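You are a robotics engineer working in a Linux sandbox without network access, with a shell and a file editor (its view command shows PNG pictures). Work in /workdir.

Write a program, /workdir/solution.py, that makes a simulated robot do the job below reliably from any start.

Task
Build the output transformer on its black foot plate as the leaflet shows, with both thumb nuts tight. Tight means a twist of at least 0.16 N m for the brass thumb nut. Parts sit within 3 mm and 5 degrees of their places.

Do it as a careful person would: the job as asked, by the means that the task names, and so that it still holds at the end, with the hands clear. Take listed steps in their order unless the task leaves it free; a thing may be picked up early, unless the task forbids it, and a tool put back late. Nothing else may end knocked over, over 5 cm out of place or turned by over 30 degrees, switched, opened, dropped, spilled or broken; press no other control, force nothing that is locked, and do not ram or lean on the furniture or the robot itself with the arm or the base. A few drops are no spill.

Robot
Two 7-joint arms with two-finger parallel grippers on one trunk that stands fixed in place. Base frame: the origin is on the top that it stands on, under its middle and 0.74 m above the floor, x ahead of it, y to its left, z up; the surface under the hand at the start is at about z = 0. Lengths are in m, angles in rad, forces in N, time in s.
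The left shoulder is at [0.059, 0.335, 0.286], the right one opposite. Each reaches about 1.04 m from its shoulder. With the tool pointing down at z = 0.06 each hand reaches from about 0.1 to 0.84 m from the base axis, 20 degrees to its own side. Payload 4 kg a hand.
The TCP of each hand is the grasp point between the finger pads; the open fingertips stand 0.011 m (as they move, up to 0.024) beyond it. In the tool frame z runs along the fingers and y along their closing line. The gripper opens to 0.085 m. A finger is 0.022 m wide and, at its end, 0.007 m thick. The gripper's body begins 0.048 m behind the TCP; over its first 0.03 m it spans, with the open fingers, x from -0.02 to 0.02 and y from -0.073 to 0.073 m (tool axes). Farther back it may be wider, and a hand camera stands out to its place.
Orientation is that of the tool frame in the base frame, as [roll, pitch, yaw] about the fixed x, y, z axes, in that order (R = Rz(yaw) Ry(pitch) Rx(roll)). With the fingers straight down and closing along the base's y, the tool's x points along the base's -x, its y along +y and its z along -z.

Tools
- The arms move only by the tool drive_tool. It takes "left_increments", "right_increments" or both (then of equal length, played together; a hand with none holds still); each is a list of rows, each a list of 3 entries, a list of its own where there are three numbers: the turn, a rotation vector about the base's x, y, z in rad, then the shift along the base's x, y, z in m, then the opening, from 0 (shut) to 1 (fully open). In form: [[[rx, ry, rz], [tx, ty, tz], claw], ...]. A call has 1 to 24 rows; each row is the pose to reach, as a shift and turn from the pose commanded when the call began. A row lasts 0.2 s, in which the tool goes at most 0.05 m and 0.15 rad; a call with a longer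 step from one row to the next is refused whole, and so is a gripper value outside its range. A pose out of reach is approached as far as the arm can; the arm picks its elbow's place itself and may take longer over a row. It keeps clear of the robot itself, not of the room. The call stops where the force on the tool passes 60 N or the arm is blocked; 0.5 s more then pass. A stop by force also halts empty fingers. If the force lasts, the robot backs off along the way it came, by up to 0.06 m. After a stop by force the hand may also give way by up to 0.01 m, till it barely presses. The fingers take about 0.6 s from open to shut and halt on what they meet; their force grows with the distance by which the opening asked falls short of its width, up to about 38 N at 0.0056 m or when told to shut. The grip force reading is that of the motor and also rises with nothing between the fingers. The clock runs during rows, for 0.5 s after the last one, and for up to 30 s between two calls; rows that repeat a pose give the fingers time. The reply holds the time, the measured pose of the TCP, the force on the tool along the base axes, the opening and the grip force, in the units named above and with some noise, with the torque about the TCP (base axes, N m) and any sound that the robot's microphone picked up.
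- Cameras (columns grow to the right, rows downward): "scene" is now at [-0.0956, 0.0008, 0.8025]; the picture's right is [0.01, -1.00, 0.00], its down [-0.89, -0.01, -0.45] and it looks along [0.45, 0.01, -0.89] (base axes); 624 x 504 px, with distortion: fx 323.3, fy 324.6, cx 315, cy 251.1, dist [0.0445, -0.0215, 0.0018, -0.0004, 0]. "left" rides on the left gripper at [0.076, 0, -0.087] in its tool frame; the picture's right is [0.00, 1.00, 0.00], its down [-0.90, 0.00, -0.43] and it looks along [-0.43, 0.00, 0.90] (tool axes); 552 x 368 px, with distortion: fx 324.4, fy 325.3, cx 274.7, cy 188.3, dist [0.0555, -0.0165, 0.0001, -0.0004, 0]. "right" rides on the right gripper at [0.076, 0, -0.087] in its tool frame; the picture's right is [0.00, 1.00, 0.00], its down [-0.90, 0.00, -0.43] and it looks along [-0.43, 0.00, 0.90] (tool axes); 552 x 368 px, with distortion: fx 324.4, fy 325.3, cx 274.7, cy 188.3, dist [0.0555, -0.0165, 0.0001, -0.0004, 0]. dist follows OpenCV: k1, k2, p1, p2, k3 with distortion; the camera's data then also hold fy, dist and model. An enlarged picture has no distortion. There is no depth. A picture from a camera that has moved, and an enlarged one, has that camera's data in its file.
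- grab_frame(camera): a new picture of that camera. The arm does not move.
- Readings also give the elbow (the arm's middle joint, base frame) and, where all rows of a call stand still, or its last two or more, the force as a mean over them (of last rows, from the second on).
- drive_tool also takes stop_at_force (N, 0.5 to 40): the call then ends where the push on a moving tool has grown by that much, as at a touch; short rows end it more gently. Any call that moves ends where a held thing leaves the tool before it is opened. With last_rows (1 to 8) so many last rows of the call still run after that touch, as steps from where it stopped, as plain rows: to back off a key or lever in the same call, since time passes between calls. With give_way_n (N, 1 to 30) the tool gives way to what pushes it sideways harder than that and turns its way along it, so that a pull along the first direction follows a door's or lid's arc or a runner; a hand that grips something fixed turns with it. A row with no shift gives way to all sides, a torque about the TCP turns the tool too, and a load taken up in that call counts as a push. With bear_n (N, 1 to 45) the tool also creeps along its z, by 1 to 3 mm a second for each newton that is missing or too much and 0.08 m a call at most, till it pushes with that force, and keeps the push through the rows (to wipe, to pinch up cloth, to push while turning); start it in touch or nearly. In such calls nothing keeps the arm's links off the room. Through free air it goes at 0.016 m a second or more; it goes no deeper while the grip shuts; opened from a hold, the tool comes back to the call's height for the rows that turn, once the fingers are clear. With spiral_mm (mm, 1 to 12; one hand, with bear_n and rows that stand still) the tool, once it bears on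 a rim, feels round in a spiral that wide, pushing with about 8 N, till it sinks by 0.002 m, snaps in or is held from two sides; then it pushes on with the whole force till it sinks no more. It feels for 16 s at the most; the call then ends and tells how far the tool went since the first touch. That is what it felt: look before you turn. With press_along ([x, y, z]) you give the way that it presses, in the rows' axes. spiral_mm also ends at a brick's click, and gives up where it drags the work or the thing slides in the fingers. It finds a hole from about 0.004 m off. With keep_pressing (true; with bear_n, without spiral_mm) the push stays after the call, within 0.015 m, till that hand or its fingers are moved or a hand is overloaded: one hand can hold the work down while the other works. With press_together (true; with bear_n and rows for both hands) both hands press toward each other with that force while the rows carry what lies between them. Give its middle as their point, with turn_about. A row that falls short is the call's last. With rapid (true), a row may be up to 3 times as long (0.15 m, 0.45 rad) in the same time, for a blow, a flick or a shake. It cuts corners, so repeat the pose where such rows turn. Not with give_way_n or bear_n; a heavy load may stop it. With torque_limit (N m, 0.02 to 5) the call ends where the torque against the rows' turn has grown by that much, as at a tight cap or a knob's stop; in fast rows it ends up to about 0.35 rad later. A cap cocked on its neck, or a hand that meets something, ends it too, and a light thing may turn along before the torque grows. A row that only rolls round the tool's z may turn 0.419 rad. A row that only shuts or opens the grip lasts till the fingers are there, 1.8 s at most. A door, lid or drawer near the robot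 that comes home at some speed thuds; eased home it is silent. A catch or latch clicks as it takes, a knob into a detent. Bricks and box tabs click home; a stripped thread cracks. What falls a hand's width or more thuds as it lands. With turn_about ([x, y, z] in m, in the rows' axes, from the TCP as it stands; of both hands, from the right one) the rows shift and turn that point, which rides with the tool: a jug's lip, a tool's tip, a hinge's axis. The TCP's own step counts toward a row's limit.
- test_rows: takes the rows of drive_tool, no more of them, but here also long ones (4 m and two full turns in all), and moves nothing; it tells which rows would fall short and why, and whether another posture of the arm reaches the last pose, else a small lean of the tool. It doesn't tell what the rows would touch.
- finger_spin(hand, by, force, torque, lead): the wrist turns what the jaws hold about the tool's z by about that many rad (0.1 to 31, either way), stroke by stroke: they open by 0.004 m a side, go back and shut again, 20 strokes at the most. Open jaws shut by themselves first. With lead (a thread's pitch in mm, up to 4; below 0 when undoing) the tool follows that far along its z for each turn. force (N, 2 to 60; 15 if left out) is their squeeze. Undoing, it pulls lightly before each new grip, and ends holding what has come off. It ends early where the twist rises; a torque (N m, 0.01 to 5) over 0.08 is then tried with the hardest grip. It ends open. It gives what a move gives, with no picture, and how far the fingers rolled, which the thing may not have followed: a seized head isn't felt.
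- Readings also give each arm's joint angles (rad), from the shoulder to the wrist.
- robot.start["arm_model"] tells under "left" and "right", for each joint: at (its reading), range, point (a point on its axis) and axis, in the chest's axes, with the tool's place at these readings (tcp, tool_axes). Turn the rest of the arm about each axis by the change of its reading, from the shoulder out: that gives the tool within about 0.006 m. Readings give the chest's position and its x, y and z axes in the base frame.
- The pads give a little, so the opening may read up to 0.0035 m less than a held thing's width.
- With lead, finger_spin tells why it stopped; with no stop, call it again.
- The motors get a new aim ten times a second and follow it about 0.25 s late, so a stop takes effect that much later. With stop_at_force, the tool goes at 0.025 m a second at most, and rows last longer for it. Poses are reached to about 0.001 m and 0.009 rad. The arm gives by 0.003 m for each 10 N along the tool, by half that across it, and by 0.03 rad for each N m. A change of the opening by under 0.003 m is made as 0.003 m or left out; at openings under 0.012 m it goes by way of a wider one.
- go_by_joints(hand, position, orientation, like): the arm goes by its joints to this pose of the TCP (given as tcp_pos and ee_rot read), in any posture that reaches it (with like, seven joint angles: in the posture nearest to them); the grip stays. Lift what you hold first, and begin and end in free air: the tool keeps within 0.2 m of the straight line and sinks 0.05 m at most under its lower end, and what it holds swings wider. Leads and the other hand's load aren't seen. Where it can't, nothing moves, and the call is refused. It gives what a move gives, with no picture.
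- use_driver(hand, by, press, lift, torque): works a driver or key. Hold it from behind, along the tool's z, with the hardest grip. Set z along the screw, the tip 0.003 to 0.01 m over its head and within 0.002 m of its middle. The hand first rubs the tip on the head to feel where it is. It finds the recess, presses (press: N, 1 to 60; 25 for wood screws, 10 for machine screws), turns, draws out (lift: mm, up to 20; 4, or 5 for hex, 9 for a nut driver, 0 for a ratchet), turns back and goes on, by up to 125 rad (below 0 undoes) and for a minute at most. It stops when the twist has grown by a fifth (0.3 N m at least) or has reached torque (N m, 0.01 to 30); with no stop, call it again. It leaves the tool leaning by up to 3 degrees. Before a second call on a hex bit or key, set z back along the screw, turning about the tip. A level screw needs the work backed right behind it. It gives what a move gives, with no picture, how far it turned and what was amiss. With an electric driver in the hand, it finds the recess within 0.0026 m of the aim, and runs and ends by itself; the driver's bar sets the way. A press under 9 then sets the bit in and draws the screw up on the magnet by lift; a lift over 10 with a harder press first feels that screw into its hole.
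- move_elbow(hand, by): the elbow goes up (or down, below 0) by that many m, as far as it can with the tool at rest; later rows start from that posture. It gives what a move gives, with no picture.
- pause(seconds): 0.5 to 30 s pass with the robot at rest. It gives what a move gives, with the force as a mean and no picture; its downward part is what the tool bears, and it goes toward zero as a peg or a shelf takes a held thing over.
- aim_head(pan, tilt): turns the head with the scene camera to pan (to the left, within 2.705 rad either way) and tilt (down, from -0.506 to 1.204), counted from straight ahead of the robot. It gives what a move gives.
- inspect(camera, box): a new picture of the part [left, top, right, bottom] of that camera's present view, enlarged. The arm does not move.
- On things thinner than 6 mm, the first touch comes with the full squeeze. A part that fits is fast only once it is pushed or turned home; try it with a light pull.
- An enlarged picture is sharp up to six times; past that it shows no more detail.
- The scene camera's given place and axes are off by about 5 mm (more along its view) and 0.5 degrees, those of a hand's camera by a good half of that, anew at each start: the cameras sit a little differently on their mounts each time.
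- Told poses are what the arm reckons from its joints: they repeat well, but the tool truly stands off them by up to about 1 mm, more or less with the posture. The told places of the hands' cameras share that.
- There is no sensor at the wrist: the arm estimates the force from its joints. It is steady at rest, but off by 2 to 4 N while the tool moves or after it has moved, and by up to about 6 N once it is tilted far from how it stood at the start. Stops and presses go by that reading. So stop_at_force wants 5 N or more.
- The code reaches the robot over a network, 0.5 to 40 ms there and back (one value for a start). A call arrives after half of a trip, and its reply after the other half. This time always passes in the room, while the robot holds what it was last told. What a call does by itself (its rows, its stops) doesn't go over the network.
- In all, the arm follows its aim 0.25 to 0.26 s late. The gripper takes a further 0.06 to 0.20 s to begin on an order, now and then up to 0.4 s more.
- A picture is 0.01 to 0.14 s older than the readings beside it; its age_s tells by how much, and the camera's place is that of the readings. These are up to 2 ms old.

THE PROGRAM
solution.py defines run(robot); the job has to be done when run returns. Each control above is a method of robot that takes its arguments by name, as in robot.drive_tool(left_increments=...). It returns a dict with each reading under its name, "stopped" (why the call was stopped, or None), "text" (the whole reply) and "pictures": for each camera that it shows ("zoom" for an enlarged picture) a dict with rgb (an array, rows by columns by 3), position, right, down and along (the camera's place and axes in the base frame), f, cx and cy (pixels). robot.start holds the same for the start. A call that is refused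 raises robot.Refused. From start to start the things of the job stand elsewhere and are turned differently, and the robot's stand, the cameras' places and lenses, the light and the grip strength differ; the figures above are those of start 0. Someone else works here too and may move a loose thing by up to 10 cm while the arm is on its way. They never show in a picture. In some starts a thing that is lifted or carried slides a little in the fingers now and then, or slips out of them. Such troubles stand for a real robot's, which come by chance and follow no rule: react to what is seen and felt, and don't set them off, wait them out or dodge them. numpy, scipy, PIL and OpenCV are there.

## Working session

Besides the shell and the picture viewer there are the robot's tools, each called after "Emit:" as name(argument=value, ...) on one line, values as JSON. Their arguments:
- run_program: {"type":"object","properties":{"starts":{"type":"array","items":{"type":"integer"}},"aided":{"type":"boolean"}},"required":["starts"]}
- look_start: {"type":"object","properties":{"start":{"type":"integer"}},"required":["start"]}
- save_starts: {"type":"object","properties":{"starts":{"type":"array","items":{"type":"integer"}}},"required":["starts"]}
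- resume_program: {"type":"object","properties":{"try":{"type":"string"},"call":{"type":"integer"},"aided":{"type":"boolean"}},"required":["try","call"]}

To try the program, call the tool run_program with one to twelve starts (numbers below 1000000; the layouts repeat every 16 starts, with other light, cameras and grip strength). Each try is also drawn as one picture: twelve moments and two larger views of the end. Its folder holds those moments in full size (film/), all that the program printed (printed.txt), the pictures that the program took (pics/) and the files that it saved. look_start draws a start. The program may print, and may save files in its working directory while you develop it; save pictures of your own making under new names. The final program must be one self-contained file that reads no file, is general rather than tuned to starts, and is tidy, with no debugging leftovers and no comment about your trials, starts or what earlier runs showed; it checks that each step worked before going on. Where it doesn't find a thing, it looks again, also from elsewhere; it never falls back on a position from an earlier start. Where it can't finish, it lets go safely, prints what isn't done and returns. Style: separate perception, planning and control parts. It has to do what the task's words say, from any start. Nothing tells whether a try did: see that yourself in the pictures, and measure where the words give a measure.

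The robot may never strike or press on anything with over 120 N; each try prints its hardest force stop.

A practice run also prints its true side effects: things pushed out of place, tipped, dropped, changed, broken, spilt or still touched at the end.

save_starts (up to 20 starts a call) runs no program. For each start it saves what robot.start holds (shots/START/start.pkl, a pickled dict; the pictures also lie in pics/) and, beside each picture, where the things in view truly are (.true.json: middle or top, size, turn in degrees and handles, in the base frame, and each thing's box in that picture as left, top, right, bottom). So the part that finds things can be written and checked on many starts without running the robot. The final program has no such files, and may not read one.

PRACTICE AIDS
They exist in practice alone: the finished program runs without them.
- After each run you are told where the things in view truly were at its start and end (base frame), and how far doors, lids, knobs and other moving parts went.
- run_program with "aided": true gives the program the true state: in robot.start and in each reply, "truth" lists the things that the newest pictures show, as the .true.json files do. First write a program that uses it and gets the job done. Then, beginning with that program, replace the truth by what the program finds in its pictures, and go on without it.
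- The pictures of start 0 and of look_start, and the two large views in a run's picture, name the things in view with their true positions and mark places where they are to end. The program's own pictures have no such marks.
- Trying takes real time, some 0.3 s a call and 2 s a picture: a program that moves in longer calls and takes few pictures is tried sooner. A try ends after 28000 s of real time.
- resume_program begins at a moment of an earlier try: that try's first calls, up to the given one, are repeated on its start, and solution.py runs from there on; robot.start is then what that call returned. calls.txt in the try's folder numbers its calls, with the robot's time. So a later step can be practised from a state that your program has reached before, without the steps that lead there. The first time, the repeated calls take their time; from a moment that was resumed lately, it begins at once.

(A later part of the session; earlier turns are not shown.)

```bash
cd /workdir && ls && wc -l src/*.py && cat build.sh
```

```text
__pycache__
build.sh
dev
lst.py
mont.py
pics
runs
shots
solution.py
src
start0
   257 src/10_geometry.py
   177 src/20_models.py
   325 src/30_vision.py
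   232 src/35_world.py
   125 src/37_survey.py
    70 src/40_kinematics.py
   371 src/45_planner.py
   134 src/50_arm.py
   267 src/55_pilot.py
   459 src/60_builder.py
  2417 total
#!/bin/bash
# build.sh [extra files]: concatenates src/*.py (and extras) into solution.py
cd /workdir; cat src/*.py "$@" > solution.py; python -m py_compile solution.py && wc -l solution.py
```

```bash
cd /workdir && cat src/10_geometry.py src/20_models.py
```

```text
import collections
import contextlib
import copy
import functools
import itertools
import math
import re

import cv2
import numpy as np
from scipy.optimize import least_squares
from scipy.spatial.transform import Rotation

MM = 0.001
EX, EY, EZ = np.eye(3)
SIDES = (-1, 1)


# ======================================================================================
# Geometry: poses are 4 x 4 matrices, lengths are in metres
# ======================================================================================

def unit(v):
    v = np.asarray(v, float)
    return v / np.maximum(np.linalg.norm(v, axis=-1, keepdims=True), 1e-12)


def norm(v):
    return float(np.linalg.norm(v))


def rot(vector):
    return Rotation.from_rotvec(vector).as_matrix()


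def rotvec(matrix):
    return Rotation.from_matrix(matrix[:3, :3]).as_rotvec()


def pose(position=(0, 0, 0), rotation=np.eye(3)):
    T = np.eye(4)
    T[:3, :3], T[:3, 3] = rotation, position
    return T


def turn(vector):
    return pose(rotation=rot(vector))


def inverse(T):
    return pose(-T[:3, :3].T @ T[:3, 3], T[:3, :3].T)


def apply(T, points):
    return np.asarray(points) @ T[:3, :3].T + T[:3, 3]


def shifted(T, shift):
    return pose(T[:3, 3] + shift, T[:3, :3])


def nudged(T, step):
    """T shifted by step[:3] and turned about its own origin by step[3:], in base axes."""
    return pose(T[:3, 3] + step[:3], rot(step[3:]) @ T[:3, :3])


def difference(A, B):
    """The step with which nudged(B, step) is A."""
    return np.r_[A[:3, 3] - B[:3, 3], rotvec(A[:3, :3] @ B[:3, :3].T)]


def swing(a, b):
    """The smallest rotation that takes the direction a to the direction b."""
    axis = np.cross(unit(a), unit(b))
    return rot(unit(axis) * math.atan2(norm(axis), unit(a) @ unit(b)))


def angle_between(a, b):
    return math.acos(np.clip(unit(a) @ unit(b), -1, 1))


def heading(T):
    return math.atan2(T[1, 0], T[0, 0])


def on_table(T):
    return pose(T[:3, 3] * [1, 1, 0], rot(EZ * heading(T)))


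def tilt_of(tool):
    """How far a tool leans from pointing straight down."""
    return angle_between(tool[:3, 2], -EZ)


def grid(*axes):
    return np.stack(np.meshgrid(*axes, indexing="ij"), -1).reshape(-1, len(axes))


class Slab:
    """A box with rounded upright corners, given in mm; a cylinder is its roundest case.

    outlined: whether its edges are looked for in pictures; rims: which of its lower and upper rim are sharp
    """

    def __init__(self, length, width, bottom, top, radius=0.0, x=0.0, y=0.0, outlined=True, rims=SIDES):
        self.centre = np.array([x, y, (bottom + top) / 2]) * MM
        self.half = np.array([length, width, top - bottom]) * MM / 2
        self.radius = radius * MM
        self.outlined, self.rims = outlined, rims
        self.round = radius * 2 >= max(length, width)

    def side_distance(self, points):
        """Signed distance of the points from the outline, seen along z."""
        a = np.abs(points[..., 0] - self.centre[0]) - self.half[0] + self.radius
        b = np.abs(points[..., 1] - self.centre[1]) - self.half[1] + self.radius
        return np.hypot(np.maximum(a, 0), np.maximum(b, 0)) + np.minimum(np.maximum(a, b), 0) - self.radius

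    def distance(self, points):
        """Signed distance of the points from the surface."""
        side, end = self.side_distance(points), np.abs(points[..., 2] - self.centre[2]) - self.half[2]
        return np.hypot(np.maximum(side, 0), np.maximum(end, 0)) + np.minimum(np.maximum(side, end), 0)

    def rim(self, step):
        """Points round the outline at mid height, and the outward normals there."""
        inner = self.half[:2] - self.radius
        points, normals = [], []
        for k in range(4):
            out = np.round([math.cos(k * math.pi / 2), math.sin(k * math.pi / 2)])
            along = np.array([-out[1], out[0]])
            reach = abs(along @ inner)
            count = int(round(2 * reach / step))
            for s in (np.arange(count) + 0.5) / max(count, 1):
                points.append(out * self.half[:2] + along * reach * (2 * s - 1))
                normals.append(out)
            count = max(6 if self.round else 1, int(round(self.radius * math.pi / 2 / step))) if self.radius else 0
            for s in (np.arange(count) + 0.5) / max(count, 1):
                normal = out * math.cos(s * math.pi / 2) + along * math.sin(s * math.pi / 2)
                points.append((out + along) * inner + normal * self.radius)
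                normals.append(normal)
        flat = np.zeros((len(points), 1))
        return np.hstack([points, flat]) + self.centre, np.hstack([normals, flat])

    def heights(self, step):
        count = max(1, int(round(2 * self.half[2] / step)))
        return ((np.arange(count) + 0.5) / count * 2 - 1) * self.half[2]

    def creases(self, step, rims):
        """Points on the edges, each with the normals of the two faces that meet there."""
        points, normals = self.rim(step)
        found = [(points + s * self.half[2] * EZ, normals, np.tile(s * EZ, (len(points), 1))) for s in rims]
        if not self.radius:
            z = self.heights(step)[:, None]
            for sx, sy in itertools.product(SIDES, repeat=2):
                corner = self.centre + self.half * [sx, sy, 0]
                found.append((corner + z * EZ, np.tile(sx * EX, (len(z), 1)), np.tile(sy * EY, (len(z), 1))))
        return found

    def limbs(self, eye, step):
        """Points on the two lines along which a cylinder turns away from the eye."""
        dx, dy = eye[:2] - self.centre[:2]
        if math.hypot(dx, dy) < 2 * self.radius:
            return np.zeros((0, 3))
        spread = math.acos(self.radius / math.hypot(dx, dy))
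        z = self.heights(step)[:, None]
        angles = math.atan2(dy, dx) + np.array([-spread, spread])
        return np.vstack([self.centre + self.radius * np.array([math.cos(a), math.sin(a), 0]) + z * EZ
                          for a in angles])


def cylinder(diameter, bottom, top, **options):
    return Slab(diameter, diameter, bottom, top, diameter / 2, **options)


class Shape:
    """Slabs joined together, less some through holes, with the edges that a camera can see.

    step: the spacing of the points on its edges; grain: the size of a knurl or other detail that is left out
    """

    def __init__(self, solids, holes=(), step=2.0, grain=0.0):
        self.solids, self.holes, self.step, self.grain = list(solids), list(holes), step * MM, grain * MM
        self.low = np.min([s.centre - s.half for s in self.solids], axis=0)
        self.high = np.max([s.centre + s.half for s in self.solids], axis=0)
        self.corners = grid(*zip(self.low, self.high))
        self.reach = float(np.linalg.norm(self.corners, axis=1).max())
        self.points, self.tangents = self.edges([(s, s.rims) for s in self.solids + self.holes if s.outlined])
        self.skin = self.edges([(s, SIDES) for s in self.solids])[0]

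    def inside(self):
        """Points spread through the material, in no order."""
        cells = grid(*[np.linspace(a + 0.9 * MM, b - 0.9 * MM, count) for a, b, count in zip(self.low, self.high, (12, 9, 6))])
        return np.random.default_rng(0).permutation(cells[self.distance(cells) < -0.8 * MM])

    def edges(self, slabs):
        """Points and tangents on those edges of the slabs (each with its rims) that are edges of the whole."""
        drawn = [crease for slab, rims in slabs for crease in slab.creases(self.step, rims)]
        points, first, second = [np.vstack(column) for column in zip(*drawn)] if drawn else np.zeros((3, 0, 3))
        filled = sum(self.distance(points + 0.1 * MM * (a * first + b * second)) < 0
                     for a, b in itertools.product(SIDES, repeat=2))
        real = filled % 2 == 1
        return points[real], np.cross(first, second)[real]

    def distance(self, points):
        d = self.solids[0].distance(points)
        for solid in self.solids[1:]:
            d = np.minimum(d, solid.distance(points))
        for hole in self.holes:
            d = np.maximum(d, -hole.side_distance(points))
        return d

    def touches(self, points, margin):
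        """Whether any of the points is nearer to this shape than the margin."""
        near = points[((points > self.low - margin) & (points < self.high + margin)).all(axis=1)]
        return len(near) > 0 and self.distance(near).min() < margin

    def hides(self, points, eye):
        """Which of the points have this shape between them and the eye (all in its own frame)."""
        rays = eye - points
        rays = np.where(np.abs(rays) < 1e-9, 1e-9, rays)
        length = np.linalg.norm(rays, axis=1)
        hidden = np.zeros(len(points), bool)
        for solid in self.solids:
            a = (solid.centre - solid.half - points) / rays
            b = (solid.centre + solid.half - points) / rays
            enter = np.maximum(np.minimum(a, b).max(axis=1), 0.3 * MM / length)
            leave = np.minimum(np.maximum(a, b).min(axis=1), 1)
            cut = np.flatnonzero((leave > enter) & ~hidden)
            if len(cut):
                t = enter[cut, None] + (leave - enter)[cut, None] * np.linspace(0.03, 0.97, 9)
                samples = points[cut, None] + t[..., None] * rays[cut, None]
                d = solid.distance(samples)
                for hole in self.holes:
                    d = np.maximum(d, -hole.side_distance(samples))
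                hidden[cut] = (d < -0.02 * MM).any(axis=1)
        return hidden

    def edges_seen_from(self, eye):
        points, tangents = [self.points], [self.tangents]
        for solid in self.solids:
            if solid.round and solid.outlined:
                limbs = solid.limbs(eye, self.step)
                limbs = limbs[self.distance(limbs) > -0.05 * MM]
                points.append(limbs)
                tangents.append(np.tile(EZ, (len(limbs), 1)))
        points, tangents = np.vstack(points), np.vstack(tangents)
        seen = ~self.hides(points, eye)
        return points[seen], tangents[seen]


def collide(first, A, second, B, margin):
    """Whether two shapes at the poses A and B are nearer to each other than the margin."""
    relative = inverse(B) @ A
    if norm(np.maximum(np.maximum(second.low - relative[:3, 3], relative[:3, 3] - second.high), 0)) > first.reach + margin:
        return False
    return (second.touches(apply(relative, first.skin), margin)
            or first.touches(apply(inverse(relative), second.skin), margin))


# ======================================================================================
# Models of the kit, the bench and the hand (slabs and depths in mm)
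# ======================================================================================

STUD_X = 58
STUD_TOP = 118
PINS_X = range(-35, 36, 14)
PITCH = 1.0 * MM
BOARD_TOP = 9

# The foot plate's frame lies on the table under its middle, x along the line of the studs.
FOOT = Shape(
    [Slab(150, 70, 9, 15)]
    + [Slab(94.8, 5, 15, 20, y=s * 14.9) for s in SIDES] + [Slab(5, 24.8, 15, 20, x=s * 44.9) for s in SIDES]
    + [Slab(126, 13, 9, 15, y=s * 41.5, outlined=False) for s in SIDES]
    + [Slab(13, 46, 9, 15, x=s * 81.5, outlined=False) for s in SIDES]
    + [cylinder(11, 15, 20, x=s * STUD_X, outlined=False) for s in SIDES]
    + [cylinder(5.85, 20, STUD_TOP - 2, x=s * STUD_X, rims=()) for s in SIDES]
    + [cylinder(3.9, STUD_TOP - 2, STUD_TOP, x=s * STUD_X, rims=(1,)) for s in SIDES], step=2.5)

# The kit board's frame lies on the table under its middle, x to the right and y away from the robot.
BOARD = Shape([Slab(620, 280, 0, BOARD_TOP)], step=8)
BOARD_BULK = Shape([Slab(619, 279, 0, BOARD_TOP - 1.5, outlined=False)], step=100)
FOOT_POCKET = pose([0, -60 * MM, 0])
BEYOND_MAT = Shape([Slab(76, 76, 0, 20, x=-415, y=-110), cylinder(36, 0, 66, x=-415, y=-110),
                    Slab(600, 1200, 0, 135, x=-785), Slab(270, 1200, 0, 45, x=520)], step=20)
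WALL = Shape([Slab(400, 3000, 0, 2000, x=860, outlined=False)], step=500)

LEAFLET = Shape([Slab(420, 297, -2, 0, y=148.5), Slab(420, 20, -16, -2, y=10, outlined=False)], step=10)
LEAFLET_LEAN, LEAFLET_FOOT = 1.035, 13 * MM
TABLE = Shape([Slab(3000, 3000, -100, 0, outlined=False)], step=500)
MAST_FOOT = Shape([Slab(140, 52, 0, 110, x=2), cylinder(104, 0, 20)], step=10)
MAST = Shape([*MAST_FOOT.solids, Slab(70, 50, 110, 650, x=-10)], step=10)
ARM_FOOT = Shape([cylinder(94, 0, 290)], step=10)
ARM_BASE = Shape([*ARM_FOOT.solids, cylinder(130, 220, 350)], step=10)

UPRIGHT, ON_END, ON_SIDE, INVERTED = np.eye(3), rot(EY * math.pi / 2), rot(EX * math.pi / 2), rot(EX * math.pi)

# Colours as log(red / green), log(green / blue) and how far they may stray with the light.
GREY, RED, YELLOW, BROWN = (0.03, 0.1, 0.27), (0.95, 0.15, 0.45), (0.25, 1.1, 0.5), (0.55, 0.5, 0.25)


class Kind:
    """A sort of part. Its frame lies in its middle, x along its length and z up as it is built in.

    closings: the axes along which the jaws can close on it
    depths:   the most and the least that the fingertips may reach past its middle
    rests:    the ways it can lie, each with the number of quarter turns that then stand it upright
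    lean:     how far the tool may lean while it is built in
    clarity:  the share of its edges that a good picture shows
    """

    def __init__(self, name, colour, shape, closings, depths, rests,
                 lean=0.3, two_faced=True, turned=False, clarity=0.9):
        self.name, self.colour, self.shape, self.closings, self.rests = name, colour, shape, closings, rests
        self.depths = np.linspace(*depths, min(7, 1 + round((depths[0] - depths[1]) / 1.5))) * MM
        self.lean, self.turned, self.clarity = lean, turned, clarity
        self.size = shape.high - shape.low
        spins = [rot(EZ * a) for a in np.radians(np.arange(0, 360, 15 if turned else 180))]
        faces = [UPRIGHT, INVERTED] if two_faced else [UPRIGHT]
        self.symmetries = [pose(rotation=spin @ face) for face in faces for spin in spins]

    def turns_left(self, T):
        """How many quarter turns a part that lies like this is from upright."""
        ups = np.array([S[:3, :3].T @ T[2, :3] for S in self.symmetries])
        return max(self.rests, key=lambda rest: (ups @ rest[0][2]).max())[1]

    def nearest(self, T, other):
        """Of the poses that look the same as T, the one most like another."""
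        alike = max((T @ S for S in self.symmetries), key=lambda P: np.trace(P[:3, :3].T @ other[:3, :3]))
        return pose(T[:3, 3], swing(other[:3, 2], alike[:3, 2]) @ other[:3, :3]) if self.turned else alike

    def squared(self, rotation, normal=EZ):
        """The nearest orientation in which it lies flat against a surface with that normal."""
        up = normal @ rotation
        axis = np.eye(3)[np.abs(up).argmax()]
        if self.turned and not axis[2]:
            axis = unit(up * [1, 1, 0])
        return swing(rotation @ axis * np.sign(axis @ up), normal) @ rotation

    def height(self, rotation):
        """How high its middle lies over a level surface."""
        return float(-(self.shape.skin @ rotation[2]).min())


BOBBIN = Shape([Slab(54, 48, 4, 5.5, 5), Slab(52, 46, -4, 4, 5, outlined=False), Slab(54, 48, -5.5, -4, 5)],
               [Slab(29.2, 25.2, -5.5, 5.5)])
STUD_HOLES = [cylinder(6.9, -2, 2, x=s * STUD_X) for s in SIDES]

CORE = Kind("core", GREY,
            Shape([Slab(84, 24, -28, -14), Slab(28, 24, -14, 28)] + [Slab(14, 24, -14, 28, x=s * 35) for s in SIDES]),
            (EY, EZ), (4, -14), [(UPRIGHT, 0), (ON_END, 1), (ON_SIDE, 2), (INVERTED, 2)], two_faced=False)
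WASHER = Kind("washer", GREY, Shape([Slab(54, 48, -1, 1, 5)], [Slab(29.2, 25.2, -1, 1)]),
              (EY, EX), (5, -0.6), [(UPRIGHT, 0)], clarity=0.84)
RED_COIL, YELLOW_COIL = (Kind(name, colour, BOBBIN, (EY, EX), (4, -2), [(UPRIGHT, 0), (ON_END, 1), (ON_SIDE, 1)], clarity=0.75)
                         for name, colour in (("red coil", RED), ("yellow coil", YELLOW)))
BAR = Kind("core bar", GREY, Shape([Slab(84, 24, -7, 7)]), (EY, EZ), (5, -4), [(UPRIGHT, 0), (ON_END, 1), (ON_SIDE, 2)])
CLAMP = Kind("clamp", GREY,
             Shape([Slab(140, 34, -2, 2, 3)] + [Slab(80, 3.5, -8, -2, y=s * 15, outlined=False) for s in SIDES], STUD_HOLES, 2.5),
             (EY,), (6.5, 2), [(UPRIGHT, 0)], two_faced=False, clarity=0.85)
SPACER = Kind("spacer", GREY, Shape([cylinder(14, -8, 8)], [cylinder(6.8, -8, 8)], 1.0),
              (EY,), (6, -1.5), [(UPRIGHT, 0), (ON_SIDE, 1)], turned=True)
TERMINAL = Kind("terminal board", BROWN,
                Shape([Slab(140, 36, -2, 2, 3)] + [cylinder(5, 2, 8, x=x, outlined=False) for x in PINS_X], STUD_HOLES, 2.5),
                (EY,), (7.5, 0.4), [(UPRIGHT, 0)], two_faced=False)
NUT = Kind("thumb nut", YELLOW, Shape([cylinder(23.2, -3, 7), cylinder(12, -7, -3)], [cylinder(6.5, -7, 7)], 1.2, 0.45),
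           (EY,), (6, -1.5), [(UPRIGHT, 0), (ON_SIDE, 1), (INVERTED, 2)],
           lean=0.05, two_faced=False, turned=True, clarity=0.8)
SPIN_DEPTHS = np.array([-1, -2.5]) * MM  # for turning a nut, with the fingertips clear of the terminal pins

# The wooden stands on the kit board: what each is for, its shape and its place.
STANDS = ([(WASHER, Shape([Slab(50, 34, BOARD_TOP, 23)]), pose([0.262, y, 0])) for y in (-0.085, 0, 0.085)]
          + [(kind, Shape([Slab(90, 18, BOARD_TOP, 23)]), pose([x, 0.075, 0])) for kind, x in ((CLAMP, -0.09), (TERMINAL, 0.09))])


class Step:
    """A step of the leaflet: the part, its middle over the foot plate, and the top of what it is slid on to."""

    def __init__(self, kind, height, guide_top, x=0):
        self.kind = kind
        self.seat = pose([x * MM, 0, height * MM])
        self.travel = max(0.0, (guide_top - height) * MM - kind.shape.low[2]) if guide_top else 0.0
        self.tolerance = np.array([1.6, 1.0, 3, 50, 50, 25] if kind is BAR else [2.4, 2.4, 3, 70, 70, 70]) / 1000

    @property
    def landmarks(self):
        """Groups of points to look at when aiming, in the foot plate's frame."""
        if self.kind in (SPACER, NUT):
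            return [self.seat[:3, 3] * EX + grid([0], [0], [STUD_TOP - 20, STUD_TOP]) * MM]
        if self.kind in (CLAMP, TERMINAL):
            return [grid([s * STUD_X], [0], [STUD_TOP - 20, STUD_TOP]) * MM for s in SIDES]
        if self.kind is CORE:
            return [grid([-STUD_X, STUD_X], [-25, 25], [15, 20]) * MM]
        if self.kind is BAR:
            return [grid([-STUD_X, STUD_X], [-15, 15], [60, STUD_TOP]) * MM]
        return [grid([-42, 42], [-12, 12], [50, 71]) * MM]

    def admits(self, seat, T):
        """Whether a part at the pose T counts as being in its seat."""
        off = inverse(seat) @ self.kind.nearest(T, seat)
        return bool((np.abs(difference(off, np.eye(4))) < self.tolerance).all())


STEPS = [Step(CORE, 43, 20),
         Step(WASHER, 30.1, 71), Step(RED_COIL, 36.9, 71),
         Step(WASHER, 43.5, 71), Step(YELLOW_COIL, 50.2, 71),
         Step(WASHER, 56.8, 71), Step(RED_COIL, 63.5, 71),
         Step(BAR, 78, None), Step(CLAMP, 87, STUD_TOP),
         *(Step(SPACER, 97, STUD_TOP, s * STUD_X) for s in SIDES),
         Step(TERMINAL, 107, STUD_TOP),
         *(Step(NUT, 116, STUD_TOP, s * STUD_X) for s in SIDES)]

FULL_OPENING = 0.085
PAD_WIDTH = 22 * MM
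PAD_GIVE = 2 * MM  # a held part's edges that sink into the pads can't be seen
PALM = Shape([Slab(40, 146, -95, -47), cylinder(76, -140, -93), Slab(24, 40, -122, -79, x=-42),
              Slab(37, 32, -116, -79, x=80), Slab(125, 90, -175, -138, 20, x=18)], step=6)


def fingertip(opening):
    """How far the fingertips stand beyond the TCP: they swing on an arc as they close."""
    return (24.6 - 55 * (1 - math.sqrt(1 - ((opening / MM / 2 - 4.5) / 57.15) ** 2))) * MM


@functools.cache
def _fingers(opening_mm):
    half, tip = opening_mm / 2, fingertip(opening_mm * MM) / MM
    slabs = [Slab(PAD_WIDTH / MM, 7, tip - 37.5, tip, y=s * (half + 3.5)) for s in SIDES]
    slabs += [Slab(15, 6, tip - 38, tip - 6, y=s * (half + 10)) for s in SIDES]
    slabs += [Slab(36, 32, -47, tip - 37.5, y=s * (half + 16)) for s in SIDES]
    return Shape(slabs, step=3)


def fingers(opening):
    return _fingers(round(min(opening, FULL_OPENING) / MM))
```

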